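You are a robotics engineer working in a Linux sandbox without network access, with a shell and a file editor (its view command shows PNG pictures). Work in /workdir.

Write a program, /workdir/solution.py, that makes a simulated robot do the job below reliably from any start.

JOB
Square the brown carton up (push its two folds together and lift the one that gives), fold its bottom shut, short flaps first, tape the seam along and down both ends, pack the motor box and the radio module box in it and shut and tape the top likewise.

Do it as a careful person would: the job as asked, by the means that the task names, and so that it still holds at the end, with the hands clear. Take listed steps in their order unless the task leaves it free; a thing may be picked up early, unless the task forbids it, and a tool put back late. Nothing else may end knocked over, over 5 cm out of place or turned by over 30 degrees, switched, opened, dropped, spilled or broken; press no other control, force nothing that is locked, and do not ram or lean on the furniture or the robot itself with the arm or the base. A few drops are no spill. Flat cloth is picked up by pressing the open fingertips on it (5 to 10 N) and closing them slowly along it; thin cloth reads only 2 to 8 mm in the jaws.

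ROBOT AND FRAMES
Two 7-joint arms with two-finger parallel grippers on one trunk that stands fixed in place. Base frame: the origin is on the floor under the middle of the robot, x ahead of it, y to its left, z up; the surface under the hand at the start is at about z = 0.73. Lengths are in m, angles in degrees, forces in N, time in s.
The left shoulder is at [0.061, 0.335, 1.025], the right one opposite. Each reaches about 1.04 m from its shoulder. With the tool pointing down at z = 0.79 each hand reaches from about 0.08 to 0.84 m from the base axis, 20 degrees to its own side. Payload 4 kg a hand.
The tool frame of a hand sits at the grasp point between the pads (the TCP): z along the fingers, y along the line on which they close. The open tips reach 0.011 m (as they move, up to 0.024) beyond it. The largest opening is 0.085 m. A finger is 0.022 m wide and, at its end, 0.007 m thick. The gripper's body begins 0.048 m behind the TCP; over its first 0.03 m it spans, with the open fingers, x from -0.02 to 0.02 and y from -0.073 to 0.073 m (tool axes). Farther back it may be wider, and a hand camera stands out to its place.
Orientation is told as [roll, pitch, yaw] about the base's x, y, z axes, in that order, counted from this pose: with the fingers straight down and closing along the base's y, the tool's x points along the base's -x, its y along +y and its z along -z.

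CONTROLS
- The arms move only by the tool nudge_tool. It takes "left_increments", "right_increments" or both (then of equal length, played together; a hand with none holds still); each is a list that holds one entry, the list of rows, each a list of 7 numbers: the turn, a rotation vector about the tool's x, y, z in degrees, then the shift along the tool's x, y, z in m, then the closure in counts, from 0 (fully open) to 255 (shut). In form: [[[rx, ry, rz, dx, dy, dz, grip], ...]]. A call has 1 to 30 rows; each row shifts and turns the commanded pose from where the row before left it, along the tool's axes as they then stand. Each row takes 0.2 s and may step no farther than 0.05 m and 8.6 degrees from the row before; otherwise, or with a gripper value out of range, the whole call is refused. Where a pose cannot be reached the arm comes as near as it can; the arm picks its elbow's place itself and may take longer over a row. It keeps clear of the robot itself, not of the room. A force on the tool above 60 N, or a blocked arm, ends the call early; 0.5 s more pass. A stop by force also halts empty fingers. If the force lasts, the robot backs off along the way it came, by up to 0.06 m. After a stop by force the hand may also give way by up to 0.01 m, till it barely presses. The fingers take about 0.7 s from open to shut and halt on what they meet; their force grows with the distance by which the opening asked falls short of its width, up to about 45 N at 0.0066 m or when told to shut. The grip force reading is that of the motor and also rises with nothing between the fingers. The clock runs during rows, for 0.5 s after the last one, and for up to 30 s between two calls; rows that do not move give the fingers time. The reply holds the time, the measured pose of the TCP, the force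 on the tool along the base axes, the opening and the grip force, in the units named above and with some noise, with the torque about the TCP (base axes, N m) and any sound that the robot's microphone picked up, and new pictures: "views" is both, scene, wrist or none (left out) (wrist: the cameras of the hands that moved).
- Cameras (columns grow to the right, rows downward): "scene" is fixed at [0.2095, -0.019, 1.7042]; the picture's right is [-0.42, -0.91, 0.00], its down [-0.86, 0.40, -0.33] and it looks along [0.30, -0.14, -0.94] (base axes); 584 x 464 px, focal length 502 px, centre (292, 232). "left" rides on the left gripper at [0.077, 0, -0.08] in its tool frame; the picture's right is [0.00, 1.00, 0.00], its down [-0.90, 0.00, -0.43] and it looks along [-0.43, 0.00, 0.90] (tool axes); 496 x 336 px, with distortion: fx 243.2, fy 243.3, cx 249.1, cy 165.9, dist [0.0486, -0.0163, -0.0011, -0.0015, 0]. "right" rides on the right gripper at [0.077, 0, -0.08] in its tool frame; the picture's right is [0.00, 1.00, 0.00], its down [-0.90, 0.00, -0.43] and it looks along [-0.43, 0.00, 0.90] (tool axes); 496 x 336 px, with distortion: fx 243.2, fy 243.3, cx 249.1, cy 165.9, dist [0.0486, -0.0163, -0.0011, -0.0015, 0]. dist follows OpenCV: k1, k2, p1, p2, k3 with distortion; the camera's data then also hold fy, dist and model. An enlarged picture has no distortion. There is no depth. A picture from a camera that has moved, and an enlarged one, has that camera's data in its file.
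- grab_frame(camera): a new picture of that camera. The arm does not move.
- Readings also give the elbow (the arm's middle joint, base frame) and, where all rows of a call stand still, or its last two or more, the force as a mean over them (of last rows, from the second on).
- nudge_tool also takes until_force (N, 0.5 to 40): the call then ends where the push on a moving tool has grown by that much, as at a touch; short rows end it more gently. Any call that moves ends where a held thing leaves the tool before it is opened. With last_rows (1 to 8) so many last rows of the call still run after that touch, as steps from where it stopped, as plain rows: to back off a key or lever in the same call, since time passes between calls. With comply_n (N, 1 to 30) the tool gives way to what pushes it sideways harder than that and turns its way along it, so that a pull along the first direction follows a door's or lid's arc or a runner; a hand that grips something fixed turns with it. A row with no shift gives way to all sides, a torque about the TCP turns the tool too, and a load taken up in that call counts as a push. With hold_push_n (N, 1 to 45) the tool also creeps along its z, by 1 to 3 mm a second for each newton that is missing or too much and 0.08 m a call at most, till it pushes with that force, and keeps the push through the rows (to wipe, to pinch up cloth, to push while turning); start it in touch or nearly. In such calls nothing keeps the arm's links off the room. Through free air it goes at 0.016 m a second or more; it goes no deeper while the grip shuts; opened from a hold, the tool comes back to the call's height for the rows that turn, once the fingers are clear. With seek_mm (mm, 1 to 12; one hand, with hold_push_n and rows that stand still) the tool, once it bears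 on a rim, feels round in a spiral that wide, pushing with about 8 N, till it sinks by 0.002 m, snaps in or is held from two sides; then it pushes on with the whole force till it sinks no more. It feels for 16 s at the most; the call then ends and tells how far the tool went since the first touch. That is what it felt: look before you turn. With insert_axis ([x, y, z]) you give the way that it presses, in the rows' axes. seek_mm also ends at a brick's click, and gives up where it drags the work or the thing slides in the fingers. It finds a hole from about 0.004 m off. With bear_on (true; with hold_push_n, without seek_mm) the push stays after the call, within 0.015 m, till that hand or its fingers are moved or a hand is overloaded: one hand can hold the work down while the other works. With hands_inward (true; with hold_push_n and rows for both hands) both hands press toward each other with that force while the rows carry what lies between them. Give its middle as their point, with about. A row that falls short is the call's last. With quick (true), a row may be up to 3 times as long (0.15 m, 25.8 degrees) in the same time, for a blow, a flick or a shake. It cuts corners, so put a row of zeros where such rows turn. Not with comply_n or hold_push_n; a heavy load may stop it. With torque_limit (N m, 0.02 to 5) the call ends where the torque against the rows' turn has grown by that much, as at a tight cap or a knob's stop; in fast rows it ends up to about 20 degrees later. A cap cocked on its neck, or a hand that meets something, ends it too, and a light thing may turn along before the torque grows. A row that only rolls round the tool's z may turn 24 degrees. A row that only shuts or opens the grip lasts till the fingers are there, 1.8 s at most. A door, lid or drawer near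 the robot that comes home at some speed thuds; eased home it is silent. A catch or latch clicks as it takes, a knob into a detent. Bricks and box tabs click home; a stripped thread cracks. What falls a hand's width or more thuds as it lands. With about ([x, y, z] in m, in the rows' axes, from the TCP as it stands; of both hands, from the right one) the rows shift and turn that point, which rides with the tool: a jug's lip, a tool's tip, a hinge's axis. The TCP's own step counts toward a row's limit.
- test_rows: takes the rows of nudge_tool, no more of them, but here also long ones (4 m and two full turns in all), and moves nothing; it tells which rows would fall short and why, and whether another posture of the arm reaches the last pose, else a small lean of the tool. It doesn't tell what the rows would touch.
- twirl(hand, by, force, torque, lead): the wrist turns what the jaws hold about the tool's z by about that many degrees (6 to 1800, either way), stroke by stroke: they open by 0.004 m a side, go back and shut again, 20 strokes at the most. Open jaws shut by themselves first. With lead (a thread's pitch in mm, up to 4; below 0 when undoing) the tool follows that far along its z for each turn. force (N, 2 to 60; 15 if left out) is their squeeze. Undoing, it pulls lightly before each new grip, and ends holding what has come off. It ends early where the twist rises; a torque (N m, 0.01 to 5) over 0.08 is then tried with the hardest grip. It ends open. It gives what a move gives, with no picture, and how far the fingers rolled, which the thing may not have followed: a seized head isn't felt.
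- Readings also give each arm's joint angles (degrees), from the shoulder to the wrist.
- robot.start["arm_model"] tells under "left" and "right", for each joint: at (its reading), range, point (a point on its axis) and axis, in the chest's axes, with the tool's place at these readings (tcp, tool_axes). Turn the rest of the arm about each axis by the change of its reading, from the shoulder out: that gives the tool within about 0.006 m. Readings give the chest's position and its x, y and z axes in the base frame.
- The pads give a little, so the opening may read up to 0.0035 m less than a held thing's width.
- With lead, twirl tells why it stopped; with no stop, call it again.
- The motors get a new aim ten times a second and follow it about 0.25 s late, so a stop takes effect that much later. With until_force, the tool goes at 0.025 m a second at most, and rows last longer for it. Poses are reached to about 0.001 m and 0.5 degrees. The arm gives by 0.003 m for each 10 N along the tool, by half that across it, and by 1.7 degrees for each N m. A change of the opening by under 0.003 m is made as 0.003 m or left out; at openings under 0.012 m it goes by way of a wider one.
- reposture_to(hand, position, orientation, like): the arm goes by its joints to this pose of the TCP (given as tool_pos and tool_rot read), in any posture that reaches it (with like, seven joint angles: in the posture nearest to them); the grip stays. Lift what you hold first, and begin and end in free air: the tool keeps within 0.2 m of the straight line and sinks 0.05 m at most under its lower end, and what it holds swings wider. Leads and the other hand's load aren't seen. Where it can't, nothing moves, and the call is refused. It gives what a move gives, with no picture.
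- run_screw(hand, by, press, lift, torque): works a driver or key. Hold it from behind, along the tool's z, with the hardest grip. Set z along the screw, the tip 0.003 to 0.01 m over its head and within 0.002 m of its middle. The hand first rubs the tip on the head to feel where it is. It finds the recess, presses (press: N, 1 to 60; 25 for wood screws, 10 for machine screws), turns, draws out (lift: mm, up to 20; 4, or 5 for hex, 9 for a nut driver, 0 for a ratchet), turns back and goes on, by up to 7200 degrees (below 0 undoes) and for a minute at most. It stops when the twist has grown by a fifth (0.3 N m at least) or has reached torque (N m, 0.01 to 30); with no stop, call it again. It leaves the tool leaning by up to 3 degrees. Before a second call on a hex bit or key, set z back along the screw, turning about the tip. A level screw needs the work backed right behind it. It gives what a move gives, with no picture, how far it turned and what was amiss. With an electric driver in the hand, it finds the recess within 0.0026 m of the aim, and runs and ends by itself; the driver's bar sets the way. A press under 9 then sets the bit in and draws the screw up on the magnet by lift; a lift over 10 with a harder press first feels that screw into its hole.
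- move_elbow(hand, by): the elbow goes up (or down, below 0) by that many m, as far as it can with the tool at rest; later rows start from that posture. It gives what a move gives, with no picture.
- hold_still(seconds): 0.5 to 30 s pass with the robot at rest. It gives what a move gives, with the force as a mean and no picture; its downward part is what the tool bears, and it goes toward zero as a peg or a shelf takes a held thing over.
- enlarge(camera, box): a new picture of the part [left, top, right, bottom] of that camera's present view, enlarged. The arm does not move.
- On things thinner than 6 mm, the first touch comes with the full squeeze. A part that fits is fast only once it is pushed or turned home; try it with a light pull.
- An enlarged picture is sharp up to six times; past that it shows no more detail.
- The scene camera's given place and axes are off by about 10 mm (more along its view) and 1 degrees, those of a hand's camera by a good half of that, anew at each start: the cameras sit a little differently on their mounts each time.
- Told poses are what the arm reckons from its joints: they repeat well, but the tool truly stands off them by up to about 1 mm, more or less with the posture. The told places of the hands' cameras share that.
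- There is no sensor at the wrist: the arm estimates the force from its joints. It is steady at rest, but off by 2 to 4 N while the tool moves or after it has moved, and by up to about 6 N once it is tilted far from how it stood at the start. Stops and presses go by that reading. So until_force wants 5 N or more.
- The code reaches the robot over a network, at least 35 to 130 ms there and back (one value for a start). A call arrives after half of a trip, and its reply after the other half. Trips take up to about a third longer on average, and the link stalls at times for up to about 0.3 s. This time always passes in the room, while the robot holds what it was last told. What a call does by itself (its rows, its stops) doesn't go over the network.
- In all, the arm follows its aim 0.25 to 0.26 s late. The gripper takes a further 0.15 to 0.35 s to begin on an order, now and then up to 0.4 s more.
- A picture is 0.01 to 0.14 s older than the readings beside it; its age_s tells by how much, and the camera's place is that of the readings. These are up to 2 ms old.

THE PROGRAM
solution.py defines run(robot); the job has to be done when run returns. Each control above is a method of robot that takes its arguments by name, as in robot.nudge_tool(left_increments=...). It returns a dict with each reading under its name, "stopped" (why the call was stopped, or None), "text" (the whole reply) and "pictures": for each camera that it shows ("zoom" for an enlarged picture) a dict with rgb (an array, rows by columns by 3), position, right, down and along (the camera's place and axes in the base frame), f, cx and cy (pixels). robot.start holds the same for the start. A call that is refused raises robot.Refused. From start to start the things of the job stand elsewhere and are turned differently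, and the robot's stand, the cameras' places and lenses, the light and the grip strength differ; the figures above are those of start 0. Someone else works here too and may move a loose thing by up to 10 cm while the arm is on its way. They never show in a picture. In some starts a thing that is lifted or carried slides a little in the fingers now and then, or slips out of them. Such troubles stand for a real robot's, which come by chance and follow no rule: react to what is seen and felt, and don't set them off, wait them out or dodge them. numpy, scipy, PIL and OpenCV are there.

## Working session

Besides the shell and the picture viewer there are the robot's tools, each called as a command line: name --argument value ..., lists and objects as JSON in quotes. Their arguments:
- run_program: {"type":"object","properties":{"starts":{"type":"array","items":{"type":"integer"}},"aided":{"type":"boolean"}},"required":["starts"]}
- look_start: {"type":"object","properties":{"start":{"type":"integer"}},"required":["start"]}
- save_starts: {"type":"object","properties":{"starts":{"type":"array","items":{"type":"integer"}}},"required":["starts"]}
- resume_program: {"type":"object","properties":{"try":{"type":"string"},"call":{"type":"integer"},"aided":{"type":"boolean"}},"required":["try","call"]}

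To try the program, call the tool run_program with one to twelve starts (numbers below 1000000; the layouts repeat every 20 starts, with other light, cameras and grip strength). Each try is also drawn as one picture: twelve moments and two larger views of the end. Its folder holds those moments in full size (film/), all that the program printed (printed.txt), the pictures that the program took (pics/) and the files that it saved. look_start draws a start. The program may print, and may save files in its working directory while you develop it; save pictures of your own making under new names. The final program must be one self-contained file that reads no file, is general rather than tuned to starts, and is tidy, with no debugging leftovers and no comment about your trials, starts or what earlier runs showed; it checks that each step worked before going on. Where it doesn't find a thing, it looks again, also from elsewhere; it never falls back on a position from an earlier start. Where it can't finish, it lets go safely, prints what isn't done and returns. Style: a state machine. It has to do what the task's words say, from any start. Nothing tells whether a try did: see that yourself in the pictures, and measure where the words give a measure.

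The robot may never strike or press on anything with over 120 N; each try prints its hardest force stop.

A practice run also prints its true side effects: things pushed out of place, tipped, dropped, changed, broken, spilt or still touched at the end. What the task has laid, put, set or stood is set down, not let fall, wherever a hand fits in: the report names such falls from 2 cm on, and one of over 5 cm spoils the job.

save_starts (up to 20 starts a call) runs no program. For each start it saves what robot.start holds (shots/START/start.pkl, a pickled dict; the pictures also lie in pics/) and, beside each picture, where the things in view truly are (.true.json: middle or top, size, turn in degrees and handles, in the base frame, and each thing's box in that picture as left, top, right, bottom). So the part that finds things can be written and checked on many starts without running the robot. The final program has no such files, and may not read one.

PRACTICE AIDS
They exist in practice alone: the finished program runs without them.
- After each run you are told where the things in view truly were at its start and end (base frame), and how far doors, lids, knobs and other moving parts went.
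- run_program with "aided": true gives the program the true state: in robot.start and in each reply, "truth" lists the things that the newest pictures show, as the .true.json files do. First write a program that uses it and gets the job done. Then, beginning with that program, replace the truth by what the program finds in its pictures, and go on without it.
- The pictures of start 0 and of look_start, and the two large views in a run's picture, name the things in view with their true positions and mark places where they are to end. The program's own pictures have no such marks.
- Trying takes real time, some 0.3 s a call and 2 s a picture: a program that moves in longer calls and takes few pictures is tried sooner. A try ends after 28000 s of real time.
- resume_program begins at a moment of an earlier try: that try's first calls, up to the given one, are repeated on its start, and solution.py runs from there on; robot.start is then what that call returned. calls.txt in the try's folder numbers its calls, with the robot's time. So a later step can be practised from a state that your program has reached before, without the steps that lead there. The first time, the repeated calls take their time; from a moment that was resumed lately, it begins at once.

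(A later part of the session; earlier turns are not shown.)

```bash
cd /workdir; cat src/c_vision.py
```

```text
# --------------------------------------------------------------------------------- vision

# Ranges of log(red / green) and log(green / blue), with the table taken as white.
COLOURS = {
    "card": ((0.11, 0.33), (0.16, 0.52)),
    "tape": ((0.33, 0.51), (0.40, 0.80)),
    "roll": ((0.30, 0.52), (0.52, 1.20)),
    "orange": ((0.49, 0.80), (0.48, 1.20)),
    "red": ((0.40, 2.00), (-0.15, 0.22)),
    "green": ((-0.80, -0.07), (-0.04, 0.40)),
    "blue": ((-0.90, -0.04), (-1.20, -0.14)),
}
# Spread of a camera's error: shift (3), turn (3) and the pixels by which dark things look wider.
CAMERA_SPREAD = vec(0.005, 0.005, 0.006, 0.6, 0.6, 0.6, 0.3)


class Camera:
    """What has been learnt about one hand camera: its white and the error of its mount."""

    def __init__(self, picture):
        rgb = cv2.GaussianBlur(picture["rgb"].astype(np.float32), (0, 0), 1.5).reshape(-1, 3) + 4
        grey = np.abs(np.diff(np.log(rgb), axis=1)).max(axis=1) < 0.2
        bright = rgb.sum(axis=1) > np.median(rgb[grey].sum(axis=1))
        self.white = np.median(rgb[grey & bright], axis=0)
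        self.error = np.zeros(7)


class View:
    """One picture, free of distortion and colour cast, with the pose it was taken from."""

    def __init__(self, picture, camera):
        self.camera = camera
        self.focal = vec(picture["f"], picture.get("fy", picture["f"]))
        self.middle = vec(picture["cx"], picture["cy"]) - 0.5
        self.position = vec(*picture["position"])
        self.axes = frame(vec(*picture["along"]), vec(*picture["right"]))
        matrix = np.vstack([np.column_stack([np.diag(self.focal), self.middle]), Z])
        rgb = cv2.undistort(picture["rgb"], matrix, vec(*picture.get("dist", [0] * 5)))
        self.rgb = (rgb.astype(np.float32) + 4) / camera.white
        self.size = vec(*rgb.shape[1::-1])
        smooth = cv2.GaussianBlur(self.rgb, (0, 0), 0.8)
        self.chroma = -np.diff(np.log(smooth), axis=2)
        self.light = smooth.mean(axis=2)
        fingers = (np.abs(self.chroma).max(axis=2) < 0.14) & (self.light < 0.5)
        fingers[:int(0.58 * len(rgb))] = False
        self.hidden = cv2.dilate((fingers | (rgb.max(axis=2) == 0)).astype(np.uint8), np.ones((5, 5)))

    def mask(self, colours):
        found = np.zeros(self.light.shape, bool)
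        for colour in colours:
            low, high = np.transpose(COLOURS[colour])
            found |= ((self.chroma > low) & (self.chroma < high)).all(axis=2)
        return cv2.morphologyEx((found & (self.light > 0.1)).astype(np.uint8), cv2.MORPH_OPEN,
                                np.ones((3, 3)))

    def _true(self):
        error = self.camera.error
        return self.position + self.axes @ error[:3], turned(self.axes, error[3:6])

    def project(self, points):
        position, axes = self._true()
        seen = (points - position) @ axes
        return seen[..., :2] / np.maximum(seen[..., 2:], 0.01) * self.focal + self.middle

    def rays(self, pixels):
        position, axes = self._true()
        return position, np.column_stack([(pixels - self.middle) / self.focal, np.ones(len(pixels))]) @ axes.T

    def on_level(self, pixels, z):
        position, rays = self.rays(pixels)
        return position + rays * (z - position[2]) / np.minimum(rays[:, 2:], -0.01)

    def sample(self, image, pixels, outside=0.0):
        """Values of an image at these pixels, which may lie between its own."""
        grid = pixels.reshape(-1, pixels.shape[-2], 2).astype(np.float32)
        values = cv2.remap(image.astype(np.float32), grid, None, cv2.INTER_LINEAR, borderValue=outside)
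        return values.reshape(pixels.shape[:-1] + image.shape[2:])

    def patches(self, colours, z):
        """Middle and area, on the level z, of each patch of these colours, largest first."""
        found = []
        joined = cv2.morphologyEx(self.mask(colours), cv2.MORPH_CLOSE, np.ones((5, 5)))
        for contour in cv2.findContours(joined, cv2.RETR_EXTERNAL, cv2.CHAIN_APPROX_SIMPLE)[0]:
            rim = self.on_level(contour[:, 0].astype(float), z)[:, :2].astype(np.float32)
            moments = cv2.moments(rim)
            if moments["m00"] > 1e-4 and np.abs(rim).max() < 1.3:
                found.append(Patch(moments["m00"], vec(moments["m10"] / moments["m00"],
                                                       moments["m01"] / moments["m00"], z), rim))
        return sorted(found, key=lambda patch: -patch.area)


class Patch(NamedTuple):
    area: float
    middle: np.ndarray
    rim: np.ndarray


class Outline:
    """Points on the outline of convex solids in one view, each tied to two of their corners."""

    def __init__(self, view, solids, spacing=4.0):
        self.view = view
        cover = np.zeros(view.light.shape, np.uint8)
        ends, shares, normals, first = [], [], [], 0
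        for solid in solids:
            pixels = view.project(solid).clip(-3000, 3000)
            hull = cv2.convexHull(pixels.astype(np.float32), returnPoints=False)[:, 0]
            cv2.fillConvexPoly(cover, np.round(pixels[hull] * 16).astype(np.int32), 1, shift=4)
            for start, end in zip(hull, np.roll(hull, -1)):
                edge = pixels[end] - pixels[start]
                count = round(min(np.linalg.norm(edge), 600) / spacing)
                if count:
                    ends += [(first + start, first + end)] * count
                    shares += list((np.arange(count) + 0.5) / count)
                    normals += [unit(vec(edge[1], -edge[0]))] * count
            first += len(solid)
        self.ends = np.array(ends, int).reshape(-1, 2)
        self.shares, self.normals = np.array(shares)[:, None], np.array(normals).reshape(-1, 2)
        self.pixels = self._project(solids)
        if len(ends):
            beyond = self.pixels[:, None] + self.normals[:, None] * vec(2.5, 4.5)[:, None]
            self._keep((view.sample(cover, beyond) + view.sample(view.hidden, beyond, 1)).max(axis=1) < 0.3)

    def _project(self, solids):
        corners = np.vstack(solids)[self.ends]
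        return self.view.project(corners[:, 0] + self.shares * (corners[:, 1] - corners[:, 0]))

    def _keep(self, kept):
        self.ends, self.shares = self.ends[kept], self.shares[kept]
        self.normals, self.pixels = self.normals[kept], self.pixels[kept]

    def snap(self, mask, reach):
        """Move each point to the nearby rim of the mask; drop those that find none."""
        if not len(self.pixels):
            return
        steps = np.arange(-reach - 3, reach + 3.25, 0.5)
        inside = self.view.sample(mask, self.pixels[:, None] + self.normals[:, None] * steps[:, None])
        windows = np.lib.stride_tricks.sliding_window_view(inside, 13, axis=1)
        fall = windows @ np.sign(np.arange(6, -7, -1)) / 6
        best = np.argmax(fall - 0.15 * np.abs(steps[6:-6]) / reach, axis=1)
        self.pixels = self.pixels + self.normals * steps[6:-6][best, None]
        steps = np.arange(-2.75, 3, 0.5)
        colours = self.view.sample(self.view.rgb, self.pixels[:, None] + self.normals[:, None] * steps[:, None])
        slope = np.einsum("ijk,ik->ij", np.diff(colours, axis=1), colours[:, -1] - colours[:, 0])
        weights = (slope / (slope.max(axis=1, keepdims=True) + 1e-9)).clip(0.5, 1) - 0.499
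        self.pixels += self.normals * (weights @ (steps[1:] - 0.25) / weights.sum(axis=1))[:, None]
        self._keep(fall.max(axis=1) > 0.65)

    def misses(self, solids):
        return np.sum((self._project(solids) - self.pixels) * self.normals, axis=1) + self.view.camera.error[6]


def search(views, colours, shape, centre, yaws, radius):
    """The place on a grid at which the corners of the shape fall best on these colours."""
    corners = np.vstack(shape)
    corners = np.vstack([corners, (corners + np.roll(corners, 1, axis=0)) / 2])
    corners = corners[np.linspace(0, len(corners) - 1, min(len(corners), 90)).astype(int)]
    steps = np.linspace(-radius, radius, 2 * math.ceil(radius / 0.008) + 1)
    centres = centre + np.array([(x, y, 0) for x in steps for y in steps])
    gaps = [cv2.distanceTransform(1 - view.mask(colours), cv2.DIST_L2, 3).clip(0, 15) for view in views]
    gaps = [np.where(view.hidden, np.minimum(gap, 3), gap) for view, gap in zip(views, gaps)]
    costs = np.array([sum(view.sample(gap, view.project(centres[:, None] + corners @ spin(Z, yaw).T), 4)
                          for view, gap in zip(views, gaps)).mean(axis=1) for yaw in yaws])
    turn, index = np.unravel_index(costs.argmin(), costs.shape)
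    return Place(centres[index], yaws[turn])


def fit(views, colours, solids_of, guess, spread, calibrate=False):
    """Fit solids_of(values) to the views; give the values and the share of the outline that fits.

    With calibrate, the errors of the views' cameras are fitted along with the values.
    """
    cameras = list(dict.fromkeys(view.camera for view in views)) if calibrate else []
    masks = [view.mask(colours) for view in views]
    prior = np.concatenate([guess] + [np.zeros(7)] * len(cameras))
    spread = np.concatenate([spread] + [CAMERA_SPREAD] * len(cameras))
    state = (np.concatenate([guess] + [camera.error for camera in cameras]) - prior) / spread

    def solids(state):
        values = prior + state * spread
        for camera, error in zip(cameras, values[len(guess):].reshape(-1, 7)):
            camera.error = error
        return solids_of(values[:len(guess)])

    def misses(state):
        now = solids(state)
        return np.concatenate([outline.misses(now) for outline in outlines])

    def costs(state):
        scaled = misses(state) * 5 / reach
        return np.concatenate([reach / 12 * np.sign(scaled) * np.sqrt(np.log1p(scaled ** 2)), state])

    for reach in (14, 10, 6, 4, 3):
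        outlines = [Outline(view, solids(state)) for view in views]
        expected = sum(len(outline.pixels) for outline in outlines)
        for outline, mask in zip(outlines, masks):
            outline.snap(mask, reach)
        state = least_squares(costs, state, max_nfev=10).x
    good = np.sum(np.abs(misses(state)) < 1.6)
    return (prior + state * spread)[:len(guess)], good / max(expected, 25)
```

```bash
cd /workdir; cat src/d_models.py
```

```text
# --------------------------------------------------------------------------------- things

CARD = 0.0035
HALF_LENGTH, HALF_WIDTH, HALF_HEIGHT = 0.1, 0.07, 0.05
FLAP = 0.071
# From the middle of the carton's height to the creases of its long and short flaps.
LONG_CREASE, SHORT_CREASE = 0.0485, 0.0445
# Height of the carton's middle and of its upper end, upright and upside down.
MIDDLE = {True: HALF_HEIGHT, False: LONG_CREASE + FLAP}
TOP = {upright: TABLE + middle + HALF_HEIGHT for upright, middle in MIDDLE.items()}
BOXES = {"radio module box": ("green", (0.095, 0.052, 0.032)),
         "motor box": ("blue", (0.056, 0.056, 0.04))}
# The tape gun is gripped across its handle; its parts are given in the axes of that tool.
GUN_GRIP_HEIGHT, GUN_HANDLE_WIDTH = 0.029, 0.02
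ROLL, ROLL_RADIUS = vec(0.083, -0.028, 0), 0.055
ROLLER, ROLLER_RADIUS = vec(0.1885, 0.0335, 0), 0.012
CORNER_SIGNS = np.array([(x, y, z) for x in (-1, 1) for y in (-1, 1) for z in (-1, 1)])


class Kind(NamedTuple):
    """A thing in one of its states: its colours, and its solids as they depend on some angles."""
    name: str
    colours: tuple
    shape: Callable
    angles: tuple = ()
    yaws: range = range(-90, 90, 5)


class Sighting(NamedTuple):
    kind: Kind
    place: Place
    angles: np.ndarray
    score: float

    @property
    def solids(self):
        return placed(self.kind.shape(*self.angles), self.place)


def block(middle, *half_edges):
    return middle + CORNER_SIGNS @ np.array(half_edges)


def placed(shape, place):
    axes = spin(Z, place.yaw)
    return [solid @ axes.T + place.centre for solid in shape]


def carton_panels(shear, upper=(0, 0, 0, 0), lower=0):
    """Walls and flaps around the z axis; upper and lower are the angles of the flaps.

    The walls come in the order right, far, left, near. A square carton has a shear of 90.
    """
    length, width = HALF_LENGTH * X, HALF_WIDTH * heading(shear)
    panels = []
    for index, (middle, half) in enumerate(((-width, length), (length, width),
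                                            (width, -length), (-length, -width))):
        out = unit(vec(half[1], -half[0], 0))
        middle = middle + CARD / 2 * out
        crease = SHORT_CREASE if index % 2 else LONG_CREASE
        panels.append(block(middle, half, CARD / 2 * out, crease * Z))
        for up, angle in ((Z, upper[index]), (-Z, lower)):
            flap = FLAP / 2 * (up * cosd(angle) - out * sind(angle))
            panels.append(block(middle + crease * up + flap, half - CARD * unit(half), flap,
                                CARD / 2 * (out * cosd(angle) + up * sind(angle))))
    return panels


def flat_shape():
    """The carton as it comes: x from fold to fold, with the short panel on top at -x."""
    axes = np.column_stack([X, Z, -Y])
    return [panel @ axes.T + (CARD + HALF_WIDTH * sind(2)) * Z for panel in carton_panels(2)]


def tube_shape(shear):
    """The opened carton on a short wall, with x along the tube; at a low shear it leans to +y."""
    axes = np.column_stack([Z, Y, -X]) @ spin(Z, 90 - shear)
    return [panel @ axes.T + (CARD + HALF_LENGTH * sind(shear)) * Z for panel in carton_panels(shear)]


def standing(upright, long_flaps, short_flaps):
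    """The carton on its shut bottom, or upside down on the edges of its open top flaps."""
    def shape(*flaps):
        return [panel + MIDDLE[upright] * Z for panel in carton_panels(90, flaps, 90 * upright)]
    return Kind("upright carton" if upright else "upturned carton", ("card", "tape"), shape,
                (long_flaps, short_flaps) * 2)


def gun_shape():
    """The red parts of the tape gun: the hub of its roll and its handle."""
    hub = np.array([vec(ROLL[0], -ROLL[1], 0.0535) + 0.037 * heading(angle)
                    for angle in range(0, 360, 15)])
    return [hub, block(vec(-0.0415, 0, 0.028), 0.0635 * X, GUN_HANDLE_WIDTH / 2 * Y, 0.0135 * Z)]


def box_kinds(name):
    """The box on each of its faces, with its longer side along x."""
    colour, (length, width, height) = BOXES[name]
    sizes = dict.fromkeys([(length, width, height), (length, height, width), (width, height, length)])
    return [Kind(name, (colour,), lambda size=size: [block(size[2] / 2 * Z, *np.diag(size) / 2)])
            for size in sizes]


FLAT = Kind("flat carton", ("card",), flat_shape)
TUBE = Kind("opened carton", ("card",), tube_shape, (90,))
GUN = Kind("tape gun", ("red",), gun_shape, yaws=range(-180, 180, 5))


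def refine(views, kind, place, calibrate=False):
    """The sighting that fits the views best, starting from this place."""
    def place_of(values):
        return Place(vec(values[0], values[1], place.centre[2]), values[2])

    values, score = fit(views, kind.colours,
                        lambda values: placed(kind.shape(*values[3:]), place_of(values)),
                        vec(*place.centre[:2], place.yaw, *kind.angles),
                        vec(0.03, 0.03, 10, *[8] * len(kind.angles)), calibrate)
    return Sighting(kind, place_of(values), values[3:], score)


def recognise(views, kinds, place, radius=0.13):
    """The best sighting of any of these kinds, at this place or else within the radius."""
    def best(sightings):
        return max(sightings, key=lambda sighting: sighting.score)

    sighting = best(refine(views, kind, place) for kind in kinds)
    if sighting.score < 0.8:
        sighting = best([sighting] + [refine(views, kind, search(
            views, kind.colours, kind.shape(*kind.angles), place.centre, kind.yaws, radius)) for kind in kinds])
    return refine(views, FLAT, flat_by_slits(views, sighting.place)) if sighting.kind is FLAT else sighting


def spot(views, kind):
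    """Roughly where the views agree on a patch of the thing's colour and size."""
    corners = np.vstack(kind.shape(*kind.angles))
    area = cv2.contourArea(cv2.convexHull(corners[:, :2].astype(np.float32)))
    patches = [patch for view in views for patch in view.patches(kind.colours, TABLE + corners[:, 2].mean())
               if 0.15 * area < patch.area < 5 * area and patch.middle[0] > 0.18]
    if not patches:
        raise Setback(f"the {kind.name} was not found")
    middles, areas = np.array([patch.middle for patch in patches]), vec(*(patch.area for patch in patches))
    votes = np.minimum(areas, area) * (np.linalg.norm(middles - middles[:, None], axis=2) < 0.7 * area ** 0.5)
    return Place(at_height(np.average(middles, axis=0, weights=votes[votes.sum(axis=1).argmax()]), TABLE), 0)


def flat_by_slits(views, place):
    """Of the two yaws at which a flat carton fits, the one at which its slits look darkest."""
    def brightness(place):
        slits = np.array([[place.at(along, side * across, 0.011) for side in (1, -1)
                           for across in np.linspace(0.06, 0.11, 8)]
                          for along in np.arange(-0.045, -0.015, 0.001)])
        return sum(view.sample(view.light, view.project(slits), 1).mean(axis=1).min() for view in views)
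    return min((Place(place.centre, wrap(place.yaw + turn + 90) - 90) for turn in (0, 180)), key=brightness)


def still_there(views, sighting):
    """Whether the views show the thing's outline where it was sighted."""
    expected = found = 0
    for view in views:
        outline = Outline(view, sighting.solids)
        expected += len(outline.pixels)
        distance = np.linalg.norm(view.position - np.vstack(sighting.solids), axis=1).min()
        outline.snap(view.mask(sighting.kind.colours), round(0.007 * view.focal[0] / max(distance, 0.1)))
        found += len(outline.pixels)
    return (found + 10) / (expected + 10) > 0.65


def tape_share(views, points, aside):
    """The share of these points at which some view shows tape, going by the bare card aside of them."""
    def tan(view, points):
        pixels = view.project(points)
        return np.where(view.sample(view.hidden, pixels, 1) > 0, np.nan, view.sample(view.chroma, pixels).sum(axis=1))

    taped = [tan(view, points + share * aside) - np.fmin(tan(view, points + aside), tan(view, points - aside)) > 0.2
             for view in views for share in (-0.25, 0.25)]
    return np.any(taped, axis=0).mean()
```

```bash
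cd /workdir; cat src/e_poses.py src/f_bench.py
```

```text
# ---------------------------------------------------------------------------------- poses

def pressing_poses(flat, height):
    """Closed fingertips on the flat carton, far enough apart to steer it."""
    return both(lambda hand: touching(flat.at(-SIDE[hand] * 0.09, 0, 0.011 + height), Z,
                                      leaning(heading(SIDE[hand] * 60), 8), SHUT))


def squaring_poses(flat, angle, back=0.0):
    """The right hand bars one fold; the left one straddles the other, raised by this angle."""
    squeeze = np.interp(angle, [0, 1, 2, 6, 10, 20, 30, 50, 70], [2, 14, 20, 20, 14, 8, 5, 3, 2])
    squeeze = squeeze / 1000 - back

    lean, width, wall = 20, 0.04, 2 * HALF_LENGTH
    fold = flat.at(0.03 - wall * cosd(angle) - CARD * sind(angle), 0,
                   CARD + wall * sind(angle) - CARD * cosd(angle) * (angle > 0))
    height = (TABLE + wall * sind(angle) - width * sind(lean)
              + np.interp(angle, [0, 10, 45, 80, 110], [0.0175, 0.015, 0.005, 0.003, 0.005]))
    under = max(0, fold[2] - height) * min(sind(lean) / cosd(lean), cosd(angle) / sind(max(angle, 1)))
    axes = frame(-Z * cosd(lean) + flat.e * sind(lean), flat.n)
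    lifter = (at_height(fold + (under + squeeze) * flat.e, height) - fingertip(width) * axes[:, 2]
              + width / 2 * (flat.e * cosd(lean) + Z * sind(lean)))

    bar_lean, bar_width = np.interp(angle, [40, 85], [0, 24]), 0.0485
    rise = 0.002 + 0.022 * sind(bar_lean)
    along = 0.17 + CARD * angle / 90 - squeeze - (angle > 40) * (rise - CARD) * cosd(angle) / sind(max(angle, 30))
    bar_axes = leaning(flat.e, bar_lean)
    bar = flat.at(along, 0, rise) + 0.011 * bar_axes[:, 0] - fingertip(bar_width) * bar_axes[:, 2]
    return {"left": Pose(lifter, axes, width), "right": Pose(bar, bar_axes, bar_width)}


def pinching_poses(place, angle, gap):
    """Closed fingertips against both long walls, turned by this angle about the line between them."""
    camera_side = spin(place.n, angle) @ place.e

    def pose(hand):
        out = SIDE[hand] * place.n
        axes = spin(camera_side, SIDE[hand] * 24 * cosd(angle)) @ frame(-out, camera_side)
        return touching(place.centre + (HALF_WIDTH + CARD + gap) * out, out, axes, SHUT)
    return both(pose)


def on_flap(hinge, out, angle, radius):
    """A point on the outer face of a flap that is folded by this angle, and the normal there."""
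    normal = out * cosd(angle) + Z * sind(angle)
    return hinge + radius * (Z * cosd(angle) - out * sind(angle)) + 0.002 * normal, normal


def short_flap_pose(top, hand, angle):
    """The left hand folds the far flap, the right hand the near one."""
    out = SIDE[hand] * top.e
    axes = (spin(out, -np.interp(angle, [0, 70, 130], [22, 8, 4]))
            @ leaning(out, np.interp(angle, [60, 125], [14, 8])))
    radius = np.interp(angle, [60, 125], [0.05, 0.045])
    return touching(*on_flap(top.at(SIDE[hand] * 0.102, 0, -0.0055), out, angle, radius), axes, SHUT)


def long_flap_pose(top, hand, angle):
    out = SIDE[hand] * top.n
    radius = np.interp(angle, [0, 45, 80], [0.064, 0.046, 0.042])
    return touching(*on_flap(top.at(0, SIDE[hand] * 0.072, -0.0015), out, angle, radius),
                    leaning(out, 30), OPEN)


def keeping_pose(top, height):
    """One finger on each short flap."""
    return touching(top.at(0, 0.03, height), Z, leaning(top.n), OPEN)


def straddling_pose(top, height):
    """One finger on each long flap, at the near end of the seam."""
    return touching(top.at(-0.075, 0, height), Z, frame(-Z * cosd(10) + top.e * sind(10), top.e), 0.06)


def steadying_pose(top, height, across=0.053):
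    """Both fingers on the left long flap, clear of the tape."""
    return touching(top.at(0.02, across, height), Z, leaning(top.n, 30), OPEN)


def gun_pose(top, along, up, slope, across=0.0):
    """The gun's roller at this point, with its handle rising toward the robot by the slope."""
    axes = frame(top.n, top.e * cosd(slope) - Z * sind(slope))
    return Pose(top.at(along, across, up) - axes @ ROLLER, axes, SHUT)


def rolling_pose(top, along, up, facing, slope, force):
    """The aim that presses the roller on a point of the carton with this force, as the arm gives."""
    normal = top.e * cosd(facing) + Z * sind(facing)
    pose = gun_pose(top, along, up, slope).shifted(ROLLER_RADIUS * normal)
    swing = np.cross(top.n, pose.axes @ ROLLER)
    return pose.shifted(-force * (vec(0.0011, 0.0011, 0.0005) * normal + 0.05 * (swing @ normal) * swing))


def paths_of(poses):
    """From a list of poses for both hands to a list for each hand."""
    return {hand: [entry[hand] for entry in poses] for hand in poses[0]}


# ---------------------------------------------------------------------------------- bench

LEAFLET_HALF_WIDTH, LEAFLET_HEIGHT, LEAFLET_LEAN = 0.21, 0.265, 30
CLOTH_HEIGHT = 0.045
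END_WALL = HALF_LENGTH + 0.004
TAPE_LEG = 0.058
FAR_SLOPE, NEAR_SLOPE = 92, 32
# Balls (x, y, z, radius) that cover a hand and the gun in it, in the tool's axes.
HAND_BALLS = np.array([(0, 0, 0, 0.03), (0, 0.05, -0.06, 0.025), (0, -0.05, -0.06, 0.025),
                       (0.077, 0, -0.08, 0.03), (0, 0, -0.13, 0.046), (0, 0, -HAND, 0.06)])
GUN_BALLS = np.array([(*ROLL, ROLL_RADIUS + 0.005), (*ROLLER, 0.03)])


def balls_of(pose, balls=HAND_BALLS):
    return np.column_stack([pose.point + balls[:, :3] @ pose.axes.T, balls[:, 3]])


def landmarks(views):
    """Points in space that show in two of the views."""
    sift, points = cv2.SIFT_create(contrastThreshold=0.02), [np.zeros((0, 3))]
    marks = [sift.detectAndCompute((160 * view.light).clip(0, 255).astype(np.uint8), 1 - view.hidden)
             for view in views]
    for first, second in itertools.combinations(range(len(views)), 2):
        if min(len(marks[first][0]), len(marks[second][0])) < 10:
            continue
        matches = [best for best, other in cv2.BFMatcher().knnMatch(marks[first][1], marks[second][1], k=2)
                   if best.distance < 0.75 * other.distance]
        if len(matches) < 4:
            continue
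        eye, rays = views[first].rays(np.array([marks[first][0][m.queryIdx].pt for m in matches]))
        other_eye, others = views[second].rays(np.array([marks[second][0][m.trainIdx].pt for m in matches]))
        normals = np.cross(rays, others)
        parallax = np.linalg.norm(normals, axis=1) + 1e-9
        depth = np.sum(np.cross(other_eye - eye, others) * normals, axis=1) / parallax ** 2
        meeting = (np.abs(normals @ (other_eye - eye)) < 0.004 * parallax) & (parallax > 0.2) & (depth > 0.1)
        points.append((eye + rays * depth[:, None])[meeting])
    return np.vstack(points)


class Bench:
    """What stands in the way on the table, and the places that this leaves for the work."""

    def __init__(self, views, shoulders, carton):
        self.shoulders = shoulders
        self.edge = self._find_edge(views)
        self.leaflet, self.leaflet_half_width = self._find_leaflet(views)
        rims = [patch.rim for view in views for patch in view.patches(("orange",), TABLE + 0.03)
                if patch.area > 0.006 and patch.middle[1] > carton.centre[1] + 0.2]
        self.cloth = np.percentile(np.vstack(rims), [2, 98], axis=0) if rims else None
        self.flat_place = self._plan_flat_place()
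        self._wrists, self._balls = self._work_envelope()
        self.site = max((Place(vec(x, y, TABLE), yaw) for x in np.arange(0.3, 0.6, 0.01)
                         for y in np.arange(-0.2, 0.25, 0.02) for yaw in (10, 15, 20, 25)),
                        key=lambda site: min(self.margin(site), 0.04) - 0.0003 * abs(site.yaw - 17)
                        - 0.03 * np.linalg.norm(site.centre - self.flat_place.centre))

    @staticmethod
    def _find_edge(views):
        """The x at which the brightness jumps in all views: the table's front edge."""
        xs = np.arange(0.12, 0.45, 0.004)
        grid = np.array([[(x, y, TABLE) for x in xs] for y in np.arange(-0.45, 0.45, 0.02)])
        jumps = []
        for view in views:
            pixels = view.project(grid)
            light = np.log(view.sample(view.light, pixels, 1))
            light[view.sample(view.hidden, pixels, 1) > 0] = np.nan
            jumps.append(np.abs(light[:, 3:] - light[:, :-3]))
        jumps = np.vstack(jumps + [np.zeros((10, len(xs) - 3))])
        return xs[np.nanpercentile(jumps, 35, axis=0).argmax()] + 0.006

    @staticmethod
    def _find_leaflet(views):
        """The middle of the foot of the leaflet that leans back behind the work, and its half width."""
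        points = landmarks(views)
        height = points[:, 2] - TABLE
        feet = (points - np.outer(height, X * sind(LEAFLET_LEAN) / cosd(LEAFLET_LEAN) + Z))[
            (height > 0.03) & (height < LEAFLET_HEIGHT) & (points[:, 0] > 0.45)]

        def on_line(place):
            return np.abs(place.local(feet)[:, 0]) < 0.01

        line = max((Place(vec(x, 0, TABLE), yaw) for x in np.arange(0.45, 0.95, 0.005)
                    for yaw in range(-20, 21, 2)), key=lambda place: on_line(place).sum())
        along, across, _ = line.local(feet[on_line(line)]).T
        if len(across) < 40:
            raise Setback("the leaflet was not found")
        right, left = np.percentile(across, [1, 99])
        unseen = max(0, 2 * LEAFLET_HALF_WIDTH - 0.03 - (left - right))
        return Place(line.at(np.median(along), (left + right) / 2), line.yaw), LEAFLET_HALF_WIDTH + unseen / 2

    def clearance(self, balls):
        """The least distance of these balls from the leaflet and the cloth."""
        along, across, up = self.leaflet.local(balls[:, :3]).T
        distance = np.max([up * sind(LEAFLET_LEAN) - along * cosd(LEAFLET_LEAN), up - LEAFLET_HEIGHT,
                           np.abs(across) - self.leaflet_half_width], axis=0)
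        if self.cloth is not None:
            beside = np.maximum(self.cloth[0] - balls[:, :2], balls[:, :2] - self.cloth[1]).max(axis=1)
            distance = np.minimum(distance, np.maximum(beside, up - CLOTH_HEIGHT))
        return np.min(distance - balls[:, 3])

    def evasion(self, pose, with_gun):
        """How far a hand in this pose has to give way, back and up, to pass clear of things."""
        balls = balls_of(pose, np.vstack([HAND_BALLS, GUN_BALLS]) if with_gun else HAND_BALLS)
        return next(way for way in np.arange(0, 1, 0.005)
                    if self.clearance(balls + way * np.append(BACK_AND_UP, 0)) > 0.015)

    def drawn_back(self, place, points, gap):
        """The place, moved toward the robot until these points of it clear what stands behind."""
        for _ in range(40):
            balls = np.column_stack([placed([points], place)[0], np.zeros(len(points))])
            if self.clearance(balls) > gap:
                break
            place = place._replace(centre=place.centre - 0.005 * X)
        return place

    def _plan_flat_place(self):
        y = 0.1 if self.cloth is None else min(0.1, self.cloth[0, 1] - 0.26)
        rim = np.array([(along, 0.12, 0) for along in np.linspace(-0.17, 0.17, 9)])
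        return self.drawn_back(Place(vec(max(0.46, self.edge + 0.15), y, TABLE), -90), rim, 0.025)

    def _work_envelope(self):
        """Wrists and balls of the poses that limit where the standing carton can be worked on."""
        wrists, balls = both(lambda hand: []), []
        for upright, height in TOP.items():
            top = Place(height * Z, 0)
            gun = [gun_pose(top, 0.135, 0.08, FAR_SLOPE), gun_pose(top, 0.128, -TAPE_LEG, FAR_SLOPE),
                   gun_pose(top, -0.125, -TAPE_LEG, NEAR_SLOPE), gun_pose(top, -0.125, 0, NEAR_SLOPE)]
            pinch = paths_of([pinching_poses(Place(0.82 * Z, 0), 0, 0.03),
                              pinching_poses(Place(0.89 * Z, 0), 90, 0.0)])
            poses = {"left": pinch["left"] + [short_flap_pose(top, "left", -25).shifted(0.04 * Z)],
                     "right": pinch["right"] + gun}
            for hand in SIDE:
                wrists[hand] += [pose.wrist for pose in poses[hand]]
                balls += [balls_of(pose) for pose in poses[hand]]
            balls += [balls_of(pose, GUN_BALLS) for pose in gun]
        return both(lambda hand: np.array(wrists[hand])), np.vstack(balls)

    def margin(self, site):
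        """By how much the work on a carton at this place stays within reach and clear of things."""
        ground = site.level(0)
        reach = np.concatenate([np.linalg.norm(placed([self._wrists[hand]], ground)[0] - self.shoulders[hand],
                                               axis=1) for hand in SIDE])
        balls = np.column_stack([placed([self._balls[:, :3]], ground)[0], self._balls[:, 3]])
        near_corner = min(site.at(-END_WALL, side * HALF_WIDTH)[0] for side in (1, -1))
        return min(reach.min() - 0.245, 0.728 - reach.max(), self.clearance(balls),
                   near_corner - self.edge + 0.005)

    def parking_spot(self, taken):
        """A free place for a box, to the left of the work and near the left shoulder."""
        def free(point):
            return (self.clearance(np.array([(*point, 0.07)])) > 0
                    and all(np.linalg.norm((point - other)[:2]) > 0.115 for other in taken))
        spots = [vec(x, y, TABLE) for x in np.arange(self.edge + 0.1, 0.8, 0.01)
                 for y in self.flat_place.centre[1] + np.arange(0.3, 0.5, 0.01)]
        return Place(min(filter(free, spots), key=lambda point: np.linalg.norm(point - self.shoulders["left"])), 0)
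```

```bash
cd /workdir; cat src/g_job.py
```

```text
# ------------------------------------------------------------------------------------ job

class State(Enum):
    SURVEY = "find the things"
    CLEAR = "move the boxes out of the way"
    ALIGN = "lay the flat carton ready"
    SQUARE = "square the carton up"
    STAND = "stand the carton bottom up"
    FOLD_SHORT = "fold the short flaps"
    FOLD_LONG = "fold the long flaps"
    TAPE = "tape the seam"
    CHECK_TAPE = "check the tape"
    TURN = "turn the carton upright"
    PACK = "pack the boxes"
    DONE = "done"


TRIES = 5
GOOD_FIT, POOR_FIT = 0.6, 0.3
# For each box: its place along the carton and the side of the hand's camera, toward the middle.
SLOTS = {"radio module box": (0.043, 180), "motor box": (-0.043, 0)}
CARTON_FLOOR = 2 * CARD


class Job:
    """The state machine. Each state is the method of its name and returns the next state."""

    def __init__(self, robot):
        self.robot = robot
        self.arms = Arms(robot)
        self.cameras = both(lambda hand: Camera(robot.start["pictures"][hand]))
        self.bench = None
        self.carton = self.gun = None
        self.boxes, self.packed = {}, set()
        self.upright = False

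    def run(self, state):
        setbacks = {}
        while state is not State.DONE:
            print(state.value)
            try:
                state = getattr(self, state.name.lower())()
            except (Setback, self.robot.Refused) as setback:
                print("setback:", setback)
                stage = (state, self.upright)
                setbacks[stage] = setbacks.get(stage, 0) + 1
                self.withdraw()
                if setbacks[stage] == TRIES:
                    print("not done:", self.undone(state))
                    return
        self.withdraw()
        print("the carton is packed and taped")

    def undone(self, state):
        order = [step.value for step in State][:-1]
        closing = order[order.index(State.FOLD_SHORT.value):order.index(State.TURN.value)]
        steps = order + [step + " at the top" for step in closing]
        on_top = self.upright and state.value in closing
        return ", ".join(steps[steps.index(state.value + " at the top" * on_top):])

    # ---- looking

    def snap(self, hands=SIDE):
        return [View(self.robot.grab_frame(camera=hand)["pictures"][hand], self.cameras[hand]) for hand in hands]

    def look(self, poses):
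        self.arms.travel(poses)
        return self.snap(poses)

    def side_for(self, hand, target, offset):
        """The side of the target that lies so many degrees inward from the hand's shoulder."""
        return heading(bearing(self.arms.shoulder[hand] - target) + SIDE[hand] * offset)

    def overview(self):
        """Wide views of the whole table."""
        views = []
        for left, right in ((0.22, -0.15), (0.0, -0.37)):
            views += self.look({"left": viewing(vec(0.47, left, TABLE), heading(-105), 12, 0.45),
                                "right": viewing(vec(0.47, right, TABLE), heading(105), 12, 0.45)})
        return views

    def see(self, kinds, place, poses_for):
        """Look closely at a thing; if it is not near its last place, look over the table for it."""
        for attempt in range(4):
            sighting = recognise(self.look(poses_for(place, attempt)), kinds, place)
            if sighting.score > GOOD_FIT and sighting.place.near(place, 0.04, 360):
                return sighting
            place = sighting.place if sighting.score > POOR_FIT else spot(self.overview(), kinds[0])
        raise Setback(f"the {kinds[0].name} was not recognised")

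    def see_carton(self, *kinds):
        height = np.vstack(kinds[0].shape(*kinds[0].angles))[:, 2].max() / 2
        sighting = self.see(kinds, self.carton, lambda place, attempt: both(lambda hand: viewing(
            place.at(0, 0, height), heading(SIDE[hand] * (65 + 20 * (attempt % 2))), 45, 0.35 + 0.02 * attempt)))
        self.carton = sighting.place
        return sighting

    def see_standing(self, long_flaps, short_flaps):
        """Look at the standing carton, and bring it back to its site if it stands out of reach."""
        sighting = self.see_carton(standing(self.upright, long_flaps, short_flaps))
        if self.bench.margin(self.carton) < min(self.bench.margin(self.bench.site), 0.01) - 0.015:
            height = 0.07 if self.upright else 0.087
            self.carry_carton(self.carton.at(0, 0, height), height, 0, TABLE + height + 0.02)
            sighting = self.see_carton(sighting.kind)
        return sighting

    def confirm(self, sighting, hands=SIDE):
        if not still_there(self.snap(hands), sighting):
            raise Setback(f"the {sighting.kind.name} has moved")

    # ---- moving

    def rest(self, *hands):
        self.arms.travel({hand: Pose(vec(0.42, SIDE[hand] * 0.37, 1.04), leaning(heading(-SIDE[hand] * 30)), OPEN)
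                          for hand in hands})

    def withdraw(self):
        try:
            self.arms.rise(1.0)
            self.rest(*SIDE)
        except (Setback, self.robot.Refused) as setback:
            print("setback:", setback)

    def lower(self, poses):
        """Go down to these poses gently; anything met on the way is a setback."""
        if self.arms.move(poses, step=0.02, touch=12):
            raise Setback("a hand met something on its way down")

    def take(self, hand, grip, opening, name):
        """Close the hand on a thing that should be as wide as the grip."""
        self.arms.move({hand: grip.opened(opening).shifted(0.06 * Z)})
        self.lower({hand: grip.opened(opening)})
        if abs(self.arms.grip(hand, SHUT if hand == "right" else grip.width - 0.01) - grip.width) > 0.007:
            self.arms.grip(hand, opening)
            raise Setback(f"the {name} is not in the fingers")
        self.arms.carrying.add(hand)

    def set_down(self, hand, grip, opening):
        """Lower what the hand holds until it stands, and let go."""
        held = grip.opened(self.arms.aim[hand].width)
        self.arms.move({hand: held.shifted(0.025 * Z)}, step=0.02)
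        self.arms.move({hand: held.shifted(-0.001 * Z)}, step=0.004, touch=8)
        self.arms.carrying.discard(hand)
        self.arms.grip(hand, opening)

    def carry_carton(self, pinch, end_height, angle, lift):
        """Pinch the carton at this point, turn it by the angle and set it down at the site."""
        arms, start = self.arms, Place(pinch, self.carton.yaw)
        end = self.bench.site.level(TABLE + end_height)
        for hand, pose in pinching_poses(start.level(pinch[2] + 0.16), 0, 0.05).items():
            arms.travel({hand: pose})
        arms.move(paths_of([pinching_poses(start, 0, 0.03), pinching_poses(start, 0, 0.012)]), step=0.025)
        arms.move(pinching_poses(start, 0, -0.006), step=0.003, rest=2)
        path = [pinching_poses(start.level(pinch[2] + 0.02), 0, -0.006), pinching_poses(start.level(lift), 0, -0.006)]
        for share in np.linspace(0, 1, 2 + angle // 6)[1:]:
            place = Place(at_height(pinch + share * (end.centre - pinch), lift), start.yaw + share * (end.yaw - start.yaw))
            path.append(pinching_poses(place, share * angle, -0.006))
        arms.move(paths_of(path + [pinching_poses(end.level(end.centre[2] + 0.01), angle, -0.006)]), step=0.015, turn=7)
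        arms.move(pinching_poses(end, angle, -0.006), step=0.003, rest=2)
        self.carton = self.bench.site
        arms.move(pinching_poses(end, angle, 0.01), step=0.003)
        arms.move(paths_of([pinching_poses(end.level(end.centre[2] + 0.03), angle, 0.035),
                            pinching_poses(end.level(1.0), angle, 0.055)]))

    # ---- boxes

    def strain(self, grip, name):
        """How awkward it is for the left hand to hold a box like this."""
        fingers = grip.point + np.outer([1, -1], (grip.width / 2 + 0.016) * grip.axes[:, 1])
        crowding = sum(max(0, 0.02 - (np.abs(place.local(fingers)[:, :2]) - vec(*BOXES[other][1][:2]) / 2)
                           .max(axis=1).min()) for other, place in self.boxes.items() if other != name)
        reach = self.arms.reach("left", grip.shifted(0.08 * Z))
        roll = abs(self.arms.posture("left", grip)[6])
        return (1 + grip.axes[2, 2] + max(0, roll - 130) / 100 + 10 * crowding + 10 * max(0, reach - 0.7)
                + 10 * max(0, 0.005 - self.bench.clearance(balls_of(grip)[1:])))

    def see_box(self, name):
        sighting = self.see(box_kinds(name), self.boxes[name], lambda place, attempt: {"left": viewing(
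            place.at(0, 0, 0.02), self.side_for("left", place.centre, 70 - 140 * (attempt % 2)), 30, 0.3)})
        self.boxes[name] = sighting.place
        return sighting

    def grip_for(self, box):
        size = np.ptp(box.kind.shape()[0], axis=0)
        tips = box.place.at(0, 0, max(0.015, size[2] - 0.022))
        grips = []
        for quarter, lean in itertools.product(range(4), (0, -18, 18, -35, 35)):
            axes, width = leaning(heading(box.place.yaw + 90 * quarter), lean), size[1 - quarter % 2]
            if width < 0.06:
                grips.append(Pose(tips - fingertip(width) * axes[:, 2], axes, width))
        return min(grips, key=lambda grip: self.strain(grip, box.kind.name))

    def pick_box(self, name):
        """Lift a box; give the grip as it would be with the box at the origin."""
        box = self.see_box(name)
        grip = self.grip_for(box)
        views = self.look({"left": grip.opened(OPEN).shifted(0.1 * Z)})
        closer = refine(views, box.kind, box.place)
        if closer.score < POOR_FIT or not closer.place.near(box.place, 0.008, 8):
            raise Setback(f"the {name} has moved")
        grip = grip.shifted((closer.place.centre - box.place.centre) / 2)
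        self.take("left", grip, grip.width + 0.024, name)
        self.arms.rise(grip.point[2] + 0.08, ["left"])
        return grip.shifted(-(box.place.centre + closer.place.centre) / 2)

    @staticmethod
    def regrip(grip, centre, yaw):
        """The same grip on a box that stands at this centre, with the hand's camera on this side."""
        turn = spin(Z, yaw - bearing(grip.axes[:, 0]))
        return Pose(centre + turn @ grip.point, turn @ grip.axes, grip.width)

    def park_box(self, name, grip):
        parking = self.bench.parking_spot([place.centre for other, place in self.boxes.items() if other != name])
        grip = min((self.regrip(grip, parking.centre, yaw) for yaw in (0, 90, -90, 180)),
                   key=lambda grip: self.strain(grip, name))
        self.arms.travel({"left": grip.opened(self.arms.aim["left"].width).shifted(0.08 * Z)})
        self.set_down("left", grip, grip.width + 0.024)
        self.boxes[name] = Place(parking.centre, bearing(grip.axes[:, 0]))
        self.arms.rise(grip.point[2] + 0.1, ["left"])

    # ---- the states

    def survey(self):
        for camera in self.cameras.values():
            camera.error = np.zeros(7)
        views = self.overview()
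        flat = recognise(views, [FLAT], spot(views, FLAT))
        centre = flat.place.centre
        for hand, other in itertools.permutations(SIDE):
            self.rest(other)
            for offset, slant, distance in ((60, 30, 0.38), (140, 8, 0.28), (220, 8, 0.4), (290, 35, 0.33)):
                views += self.look({hand: viewing(centre, self.side_for(hand, centre, offset), slant, distance)})
        flat = refine(views, FLAT, flat_by_slits(views, flat.place), calibrate=True)
        if flat.score < 0.7:
            raise Setback("the flat carton was not recognised")
        self.carton, self.bench = flat.place, Bench(views, self.arms.shoulder, flat.place)
        self.arms.evasion = lambda hand, pose: self.bench.evasion(pose, hand == "right" and hand in self.arms.carrying)
        self.boxes = {name: spot(views, box_kinds(name)[0]) for name in BOXES}
        self.gun = spot(views, GUN)
        return State.CLEAR

    def clear(self):
        self.rest("right")
        for name in sorted(BOXES, key=lambda name: -self.boxes[name].centre[1]):
            if self.boxes[name].centre[1] < self.bench.flat_place.centre[1] + 0.28:
                self.park_box(name, self.pick_box(name))
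        return State.ALIGN

    def align(self):
        goal = self.bench.flat_place
        for _ in range(4):
            flat = self.see_carton(FLAT)
            if self.carton.near(goal, 0.02, 6):
                return State.SQUARE
            for hand, pose in pressing_poses(self.carton, 0.1).items():
                self.arms.travel({hand: pose})
            self.confirm(flat)
            self.lower(pressing_poses(self.carton, 0.006))
            self.arms.move(pressing_poses(self.carton, -0.006), step=0.003, rest=2)
            corners = CORNER_SIGNS * vec(0.17, 0.12, 0)
            path = [Place(at_height([self.carton.centre[0], goal.centre[1]], TABLE), self.carton.yaw)]
            path += [goal._replace(yaw=yaw) for yaw in np.linspace(self.carton.yaw, goal.yaw, 20)]
            path = [self.bench.drawn_back(place, corners, 0.01) for place in path]
            self.arms.move(paths_of([pressing_poses(place, -0.006) for place in path]), step=0.01, rest=1)
            self.carton = goal
            self.arms.rise(0.86)
        raise Setback("the flat carton does not follow the fingers")

    def square(self):
        arms = self.arms
        sighting = self.see_carton(FLAT, TUBE)
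        if sighting.kind is FLAT:
            flat = self.carton
            if not flat.near(self.bench.flat_place, 0.025, 8):
                return State.ALIGN
            ready = squaring_poses(flat, 0, back=0.014)
            arms.travel(both(lambda hand: ready[hand].shifted(0.1 * Z)))
            self.confirm(sighting)
            self.lower(ready)
            arms.move(squaring_poses(flat, 0), step=0.003, rest=2)
            for angles in ([0.3, 0.6, 1, 1.5, 2, 3, 4, 5, 6], [7, 8, 9, *range(10, 89, 2)]):
                arms.move(paths_of([squaring_poses(flat, angle) for angle in angles]), rest=2)
            away = squaring_poses(flat, 88, back=0.02)["right"]
            arms.move({"right": [away, away.shifted(0.1 * Z + 0.04 * flat.e)]})
            arms.move({"left": [squaring_poses(flat, angle)["left"] for angle in [*range(90, 131, 2), *range(131, 140)]]}, rest=3)
            arms.move({"left": [squaring_poses(flat, angle)["left"] for angle in range(138, 89, -2)]}, rest=3)
            arms.move({"left": arms.aim["left"].shifted(0.05 * Z)}, step=0.005)
            arms.rise(1.0)
            self.carton = Place(flat.at(0.1, 0), flat.yaw + 90)
            sighting = self.see_carton(TUBE, FLAT)
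        if sighting.kind is FLAT or abs(sighting.angles[0] - 90) > 10:
            raise Setback("the carton is not square")
        return State.STAND

    def stand(self):
        self.see_carton(TUBE)
        offset = LONG_CREASE - 0.015
        self.carry_carton(self.carton.at(-offset, 0, HALF_LENGTH + CARD), MIDDLE[False] + offset, 90, TABLE + 0.2)
        return State.FOLD_SHORT

    def fold_short(self):
        arms = self.arms
        sighting = self.see_standing(0, 0)
        top = self.carton.level(TOP[self.upright])
        for hand in SIDE:
            arms.travel({hand: short_flap_pose(top, hand, -25).shifted(0.05 * Z)})
        self.confirm(sighting)
        arms.move(both(lambda hand: [short_flap_pose(top, hand, angle) for angle in range(-25, 123, 7)]), rest=2)
        arms.move(both(lambda hand: [short_flap_pose(top, hand, angle) for angle in range(112, 51, -12)]))
        arms.move(both(lambda hand: [arms.aim[hand].shifted(0.07 * Z + SIDE[hand] * (0.03 * top.e + across * top.n))
                                     for across in (0, 0.1)]))
        return State.FOLD_LONG

    def fold_long(self):
        arms = self.arms
        sighting = self.see_standing(0, 60)
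        top = self.carton.level(TOP[self.upright])

        def folding(hand, *angles):
            return [long_flap_pose(top, hand, angle) for angle in range(*angles)]

        arms.travel({"right": long_flap_pose(top, "right", -25).shifted(0.06 * Z - 0.05 * top.n)})
        arms.travel({"left": keeping_pose(top, 0.1)})
        self.confirm(sighting)
        arms.move({"left": keeping_pose(top, -0.024)}, step=0.008, rest=2)
        arms.move({"right": folding("right", -25, 66, 5)}, rest=2)
        arms.move({"left": [keeping_pose(top, 0.1), long_flap_pose(top, "left", -25).shifted(0.06 * Z + 0.01 * top.n)]})
        arms.move({"left": folding("left", -25, 66, 5)}, rest=1)
        arms.move(both(lambda hand: folding(hand, 70, 96, 5)), rest=2)
        arms.move(both(lambda hand: folding(hand, 85, 20, -10)))
        arms.move(both(lambda hand: arms.aim[hand].shifted(0.08 * Z + 0.06 * SIDE[hand] * top.n)))
        return State.TAPE

    def tape(self):
        sighting = self.see_standing(45, 70)
        grip = self.pick_gun()
        try:
            self.run_gun(sighting)
        finally:
            self.return_gun(grip)
        return State.CHECK_TAPE

    def pick_gun(self):
        gun = self.see([GUN], self.gun, lambda place, attempt: {"right": viewing(
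            place.at(0, 0, 0.03), heading(100 - 30 * attempt), 25, 0.33)})
        views = self.look({"right": viewing(gun.place.at(0.03, 0, 0.03), gun.place.e, 8, 0.27)})
        closer = refine(views, GUN, gun.place)
        self.gun = closer.place
        if closer.score < GOOD_FIT or not closer.place.near(gun.place, 0.008, 5):
            raise Setback("the tape gun has moved")
        grip = Pose(self.gun.at(0, 0, GUN_GRIP_HEIGHT), leaning(self.gun.e), GUN_HANDLE_WIDTH)
        self.arms.travel({"right": grip.opened(0.06).shifted(0.1 * Z)})
        self.confirm(closer, ["right"])
        self.take("right", grip, 0.06, GUN.name)
        return grip

    def run_gun(self, sighting):
        """Lay one strip up the far wall, along the seam and down the near wall, and cut it."""
        arms, top = self.arms, self.carton.level(TOP[self.upright])

        def roll(*stations, **pace):
            arms.move({"right": [rolling_pose(top, *station) for station in stations]}, **pace)

        arms.rise(0.87, ["right"])
        arms.travel({"left": viewing(top.centre, heading(top.yaw + 60), 55, 0.42)})
        arms.travel({"right": gun_pose(top, 0, 1.0 - top.centre[2], 40, across=-0.2)})
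        self.confirm(sighting, ["left"])
        arms.move({"right": [gun_pose(top, 0.135, 0.08, FAR_SLOPE), gun_pose(top, 0.128, -TAPE_LEG, FAR_SLOPE)]},
                  step=0.025, turn=6)
        arms.travel({"left": straddling_pose(top, 0.09)})
        arms.move({"left": straddling_pose(top, -0.009)}, step=0.006, rest=2)
        arms.heard.clear()
        roll((END_WALL, -TAPE_LEG, 0, FAR_SLOPE, 6), step=0.004, rest=2)
        roll(*[(END_WALL - 0.004 * facing / 90, -0.005 + 0.005 * facing / 90, facing, FAR_SLOPE, 6)
               for facing in range(0, 91, 15)], (0.04, 0, 90, FAR_SLOPE, 8), step=0.005, rest=2)
        arms.move({"left": [straddling_pose(top, 0.03), straddling_pose(top, 0.06).shifted(0.14 * top.n)]}, step=0.02)
        arms.travel({"left": steadying_pose(top, 0.04, 0.09)})
        arms.move({"left": [steadying_pose(top, 0.01), steadying_pose(top, -0.011)]}, step=0.005, rest=2)
        roll(*[(along, 0, 90, np.interp(along, [-0.1, 0.04], [NEAR_SLOPE, FAR_SLOPE]), 7)
               for along in np.linspace(0.03, -0.1, 14)], step=0.006, turn=3, rest=1)
        arms.move({"right": [gun_pose(top, along, up, NEAR_SLOPE)
                             for along, up in ((-0.118, 0.006), (-0.124, -0.002), (-0.124, -0.01))]}, step=0.004)
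        roll((-END_WALL, -0.01, 180, NEAR_SLOPE, 7.5), step=0.004, rest=1)
        roll((-END_WALL, -TAPE_LEG, 180, NEAR_SLOPE, 7.5), step=0.005, rest=1)
        roll((-END_WALL, -TAPE_LEG, 180, 46, 6), (-END_WALL, -TAPE_LEG, 180, 56, 4), turn=3, rest=1)
        arms.move({"right": [gun_pose(top, -0.135, -TAPE_LEG, 55), gun_pose(top, -0.135, 0.04, 55, across=-0.06)]},
                  step=0.025)

    def return_gun(self, grip):
        arms, top = self.arms, self.carton.level(TOP[self.upright])
        arms.rise(1.0, ["left"])
        arms.travel({"left": viewing(top.centre, heading(top.yaw + 55), 50, 0.36)})
        arms.travel({"right": gun_pose(top, 0, 1.0 - top.centre[2], 40, across=-0.2)})
        arms.travel({"right": grip.opened(SHUT).shifted(0.11 * Z)})
        self.set_down("right", grip, 0.06)
        arms.rise(0.95, ["right"])

    def check_tape(self):
        self.see_carton(standing(self.upright, 90, 90))
        self.rest("right")
        top = self.carton.level(TOP[self.upright])
        seam = np.array([top.at(along, 0) for along in np.linspace(-0.09, 0.09, 19)])
        shares, views = [], []
        for end, side in ((1, 50), (-1, 205)):
            leg = np.array([top.at(end * END_WALL, 0, -down) for down in np.linspace(0.012, 0.04, 8)])
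            views += self.look({"left": viewing(top.at(end * 0.07, 0, -0.02), heading(top.yaw + side), 55, 0.27)})
            shares.append(tape_share(views[-1:], leg, 0.048 * top.n))
        shares.append(tape_share(views, seam, 0.048 * top.n))
        print("tape", shares)
        return State.DONE if self.upright else State.TURN

    def turn(self):
        self.see_carton(standing(False, 90, 90))
        self.carry_carton(at_height(self.carton.centre, TOP[False] - 0.083), 0.083, 180, TABLE + 0.17)
        self.upright = True
        return State.PACK

    def pack(self):
        arms = self.arms
        for name in [name for name in BOXES if name not in self.packed]:
            sighting = self.see_standing(0, 0)
            arms.travel({"right": viewing(self.carton.at(0, 0, 0.08), heading(-75), 55, 0.43)})
            grip = self.pick_box(name)
            along, side = SLOTS[name]
            grip = self.regrip(grip, self.carton.at(along, 0, CARTON_FLOOR), self.carton.yaw + side)
            held = grip.opened(arms.aim["left"].width)
            arms.travel({"left": arms.aim["left"].level(0.97)})
            arms.travel({"left": held.level(0.97)})
            self.confirm(sighting, ["right"])
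            arms.move({"left": held.level(0.97)})
            self.lower({"left": held.shifted(0.025 * Z)})
            self.set_down("left", grip, grip.width + 0.012)
            arms.move({"left": arms.aim["left"].level(0.97)}, step=0.02)
            self.packed.add(name)
            del self.boxes[name]
        return State.FOLD_SHORT


def run(robot):
    Job(robot).run(State.SURVEY)
```

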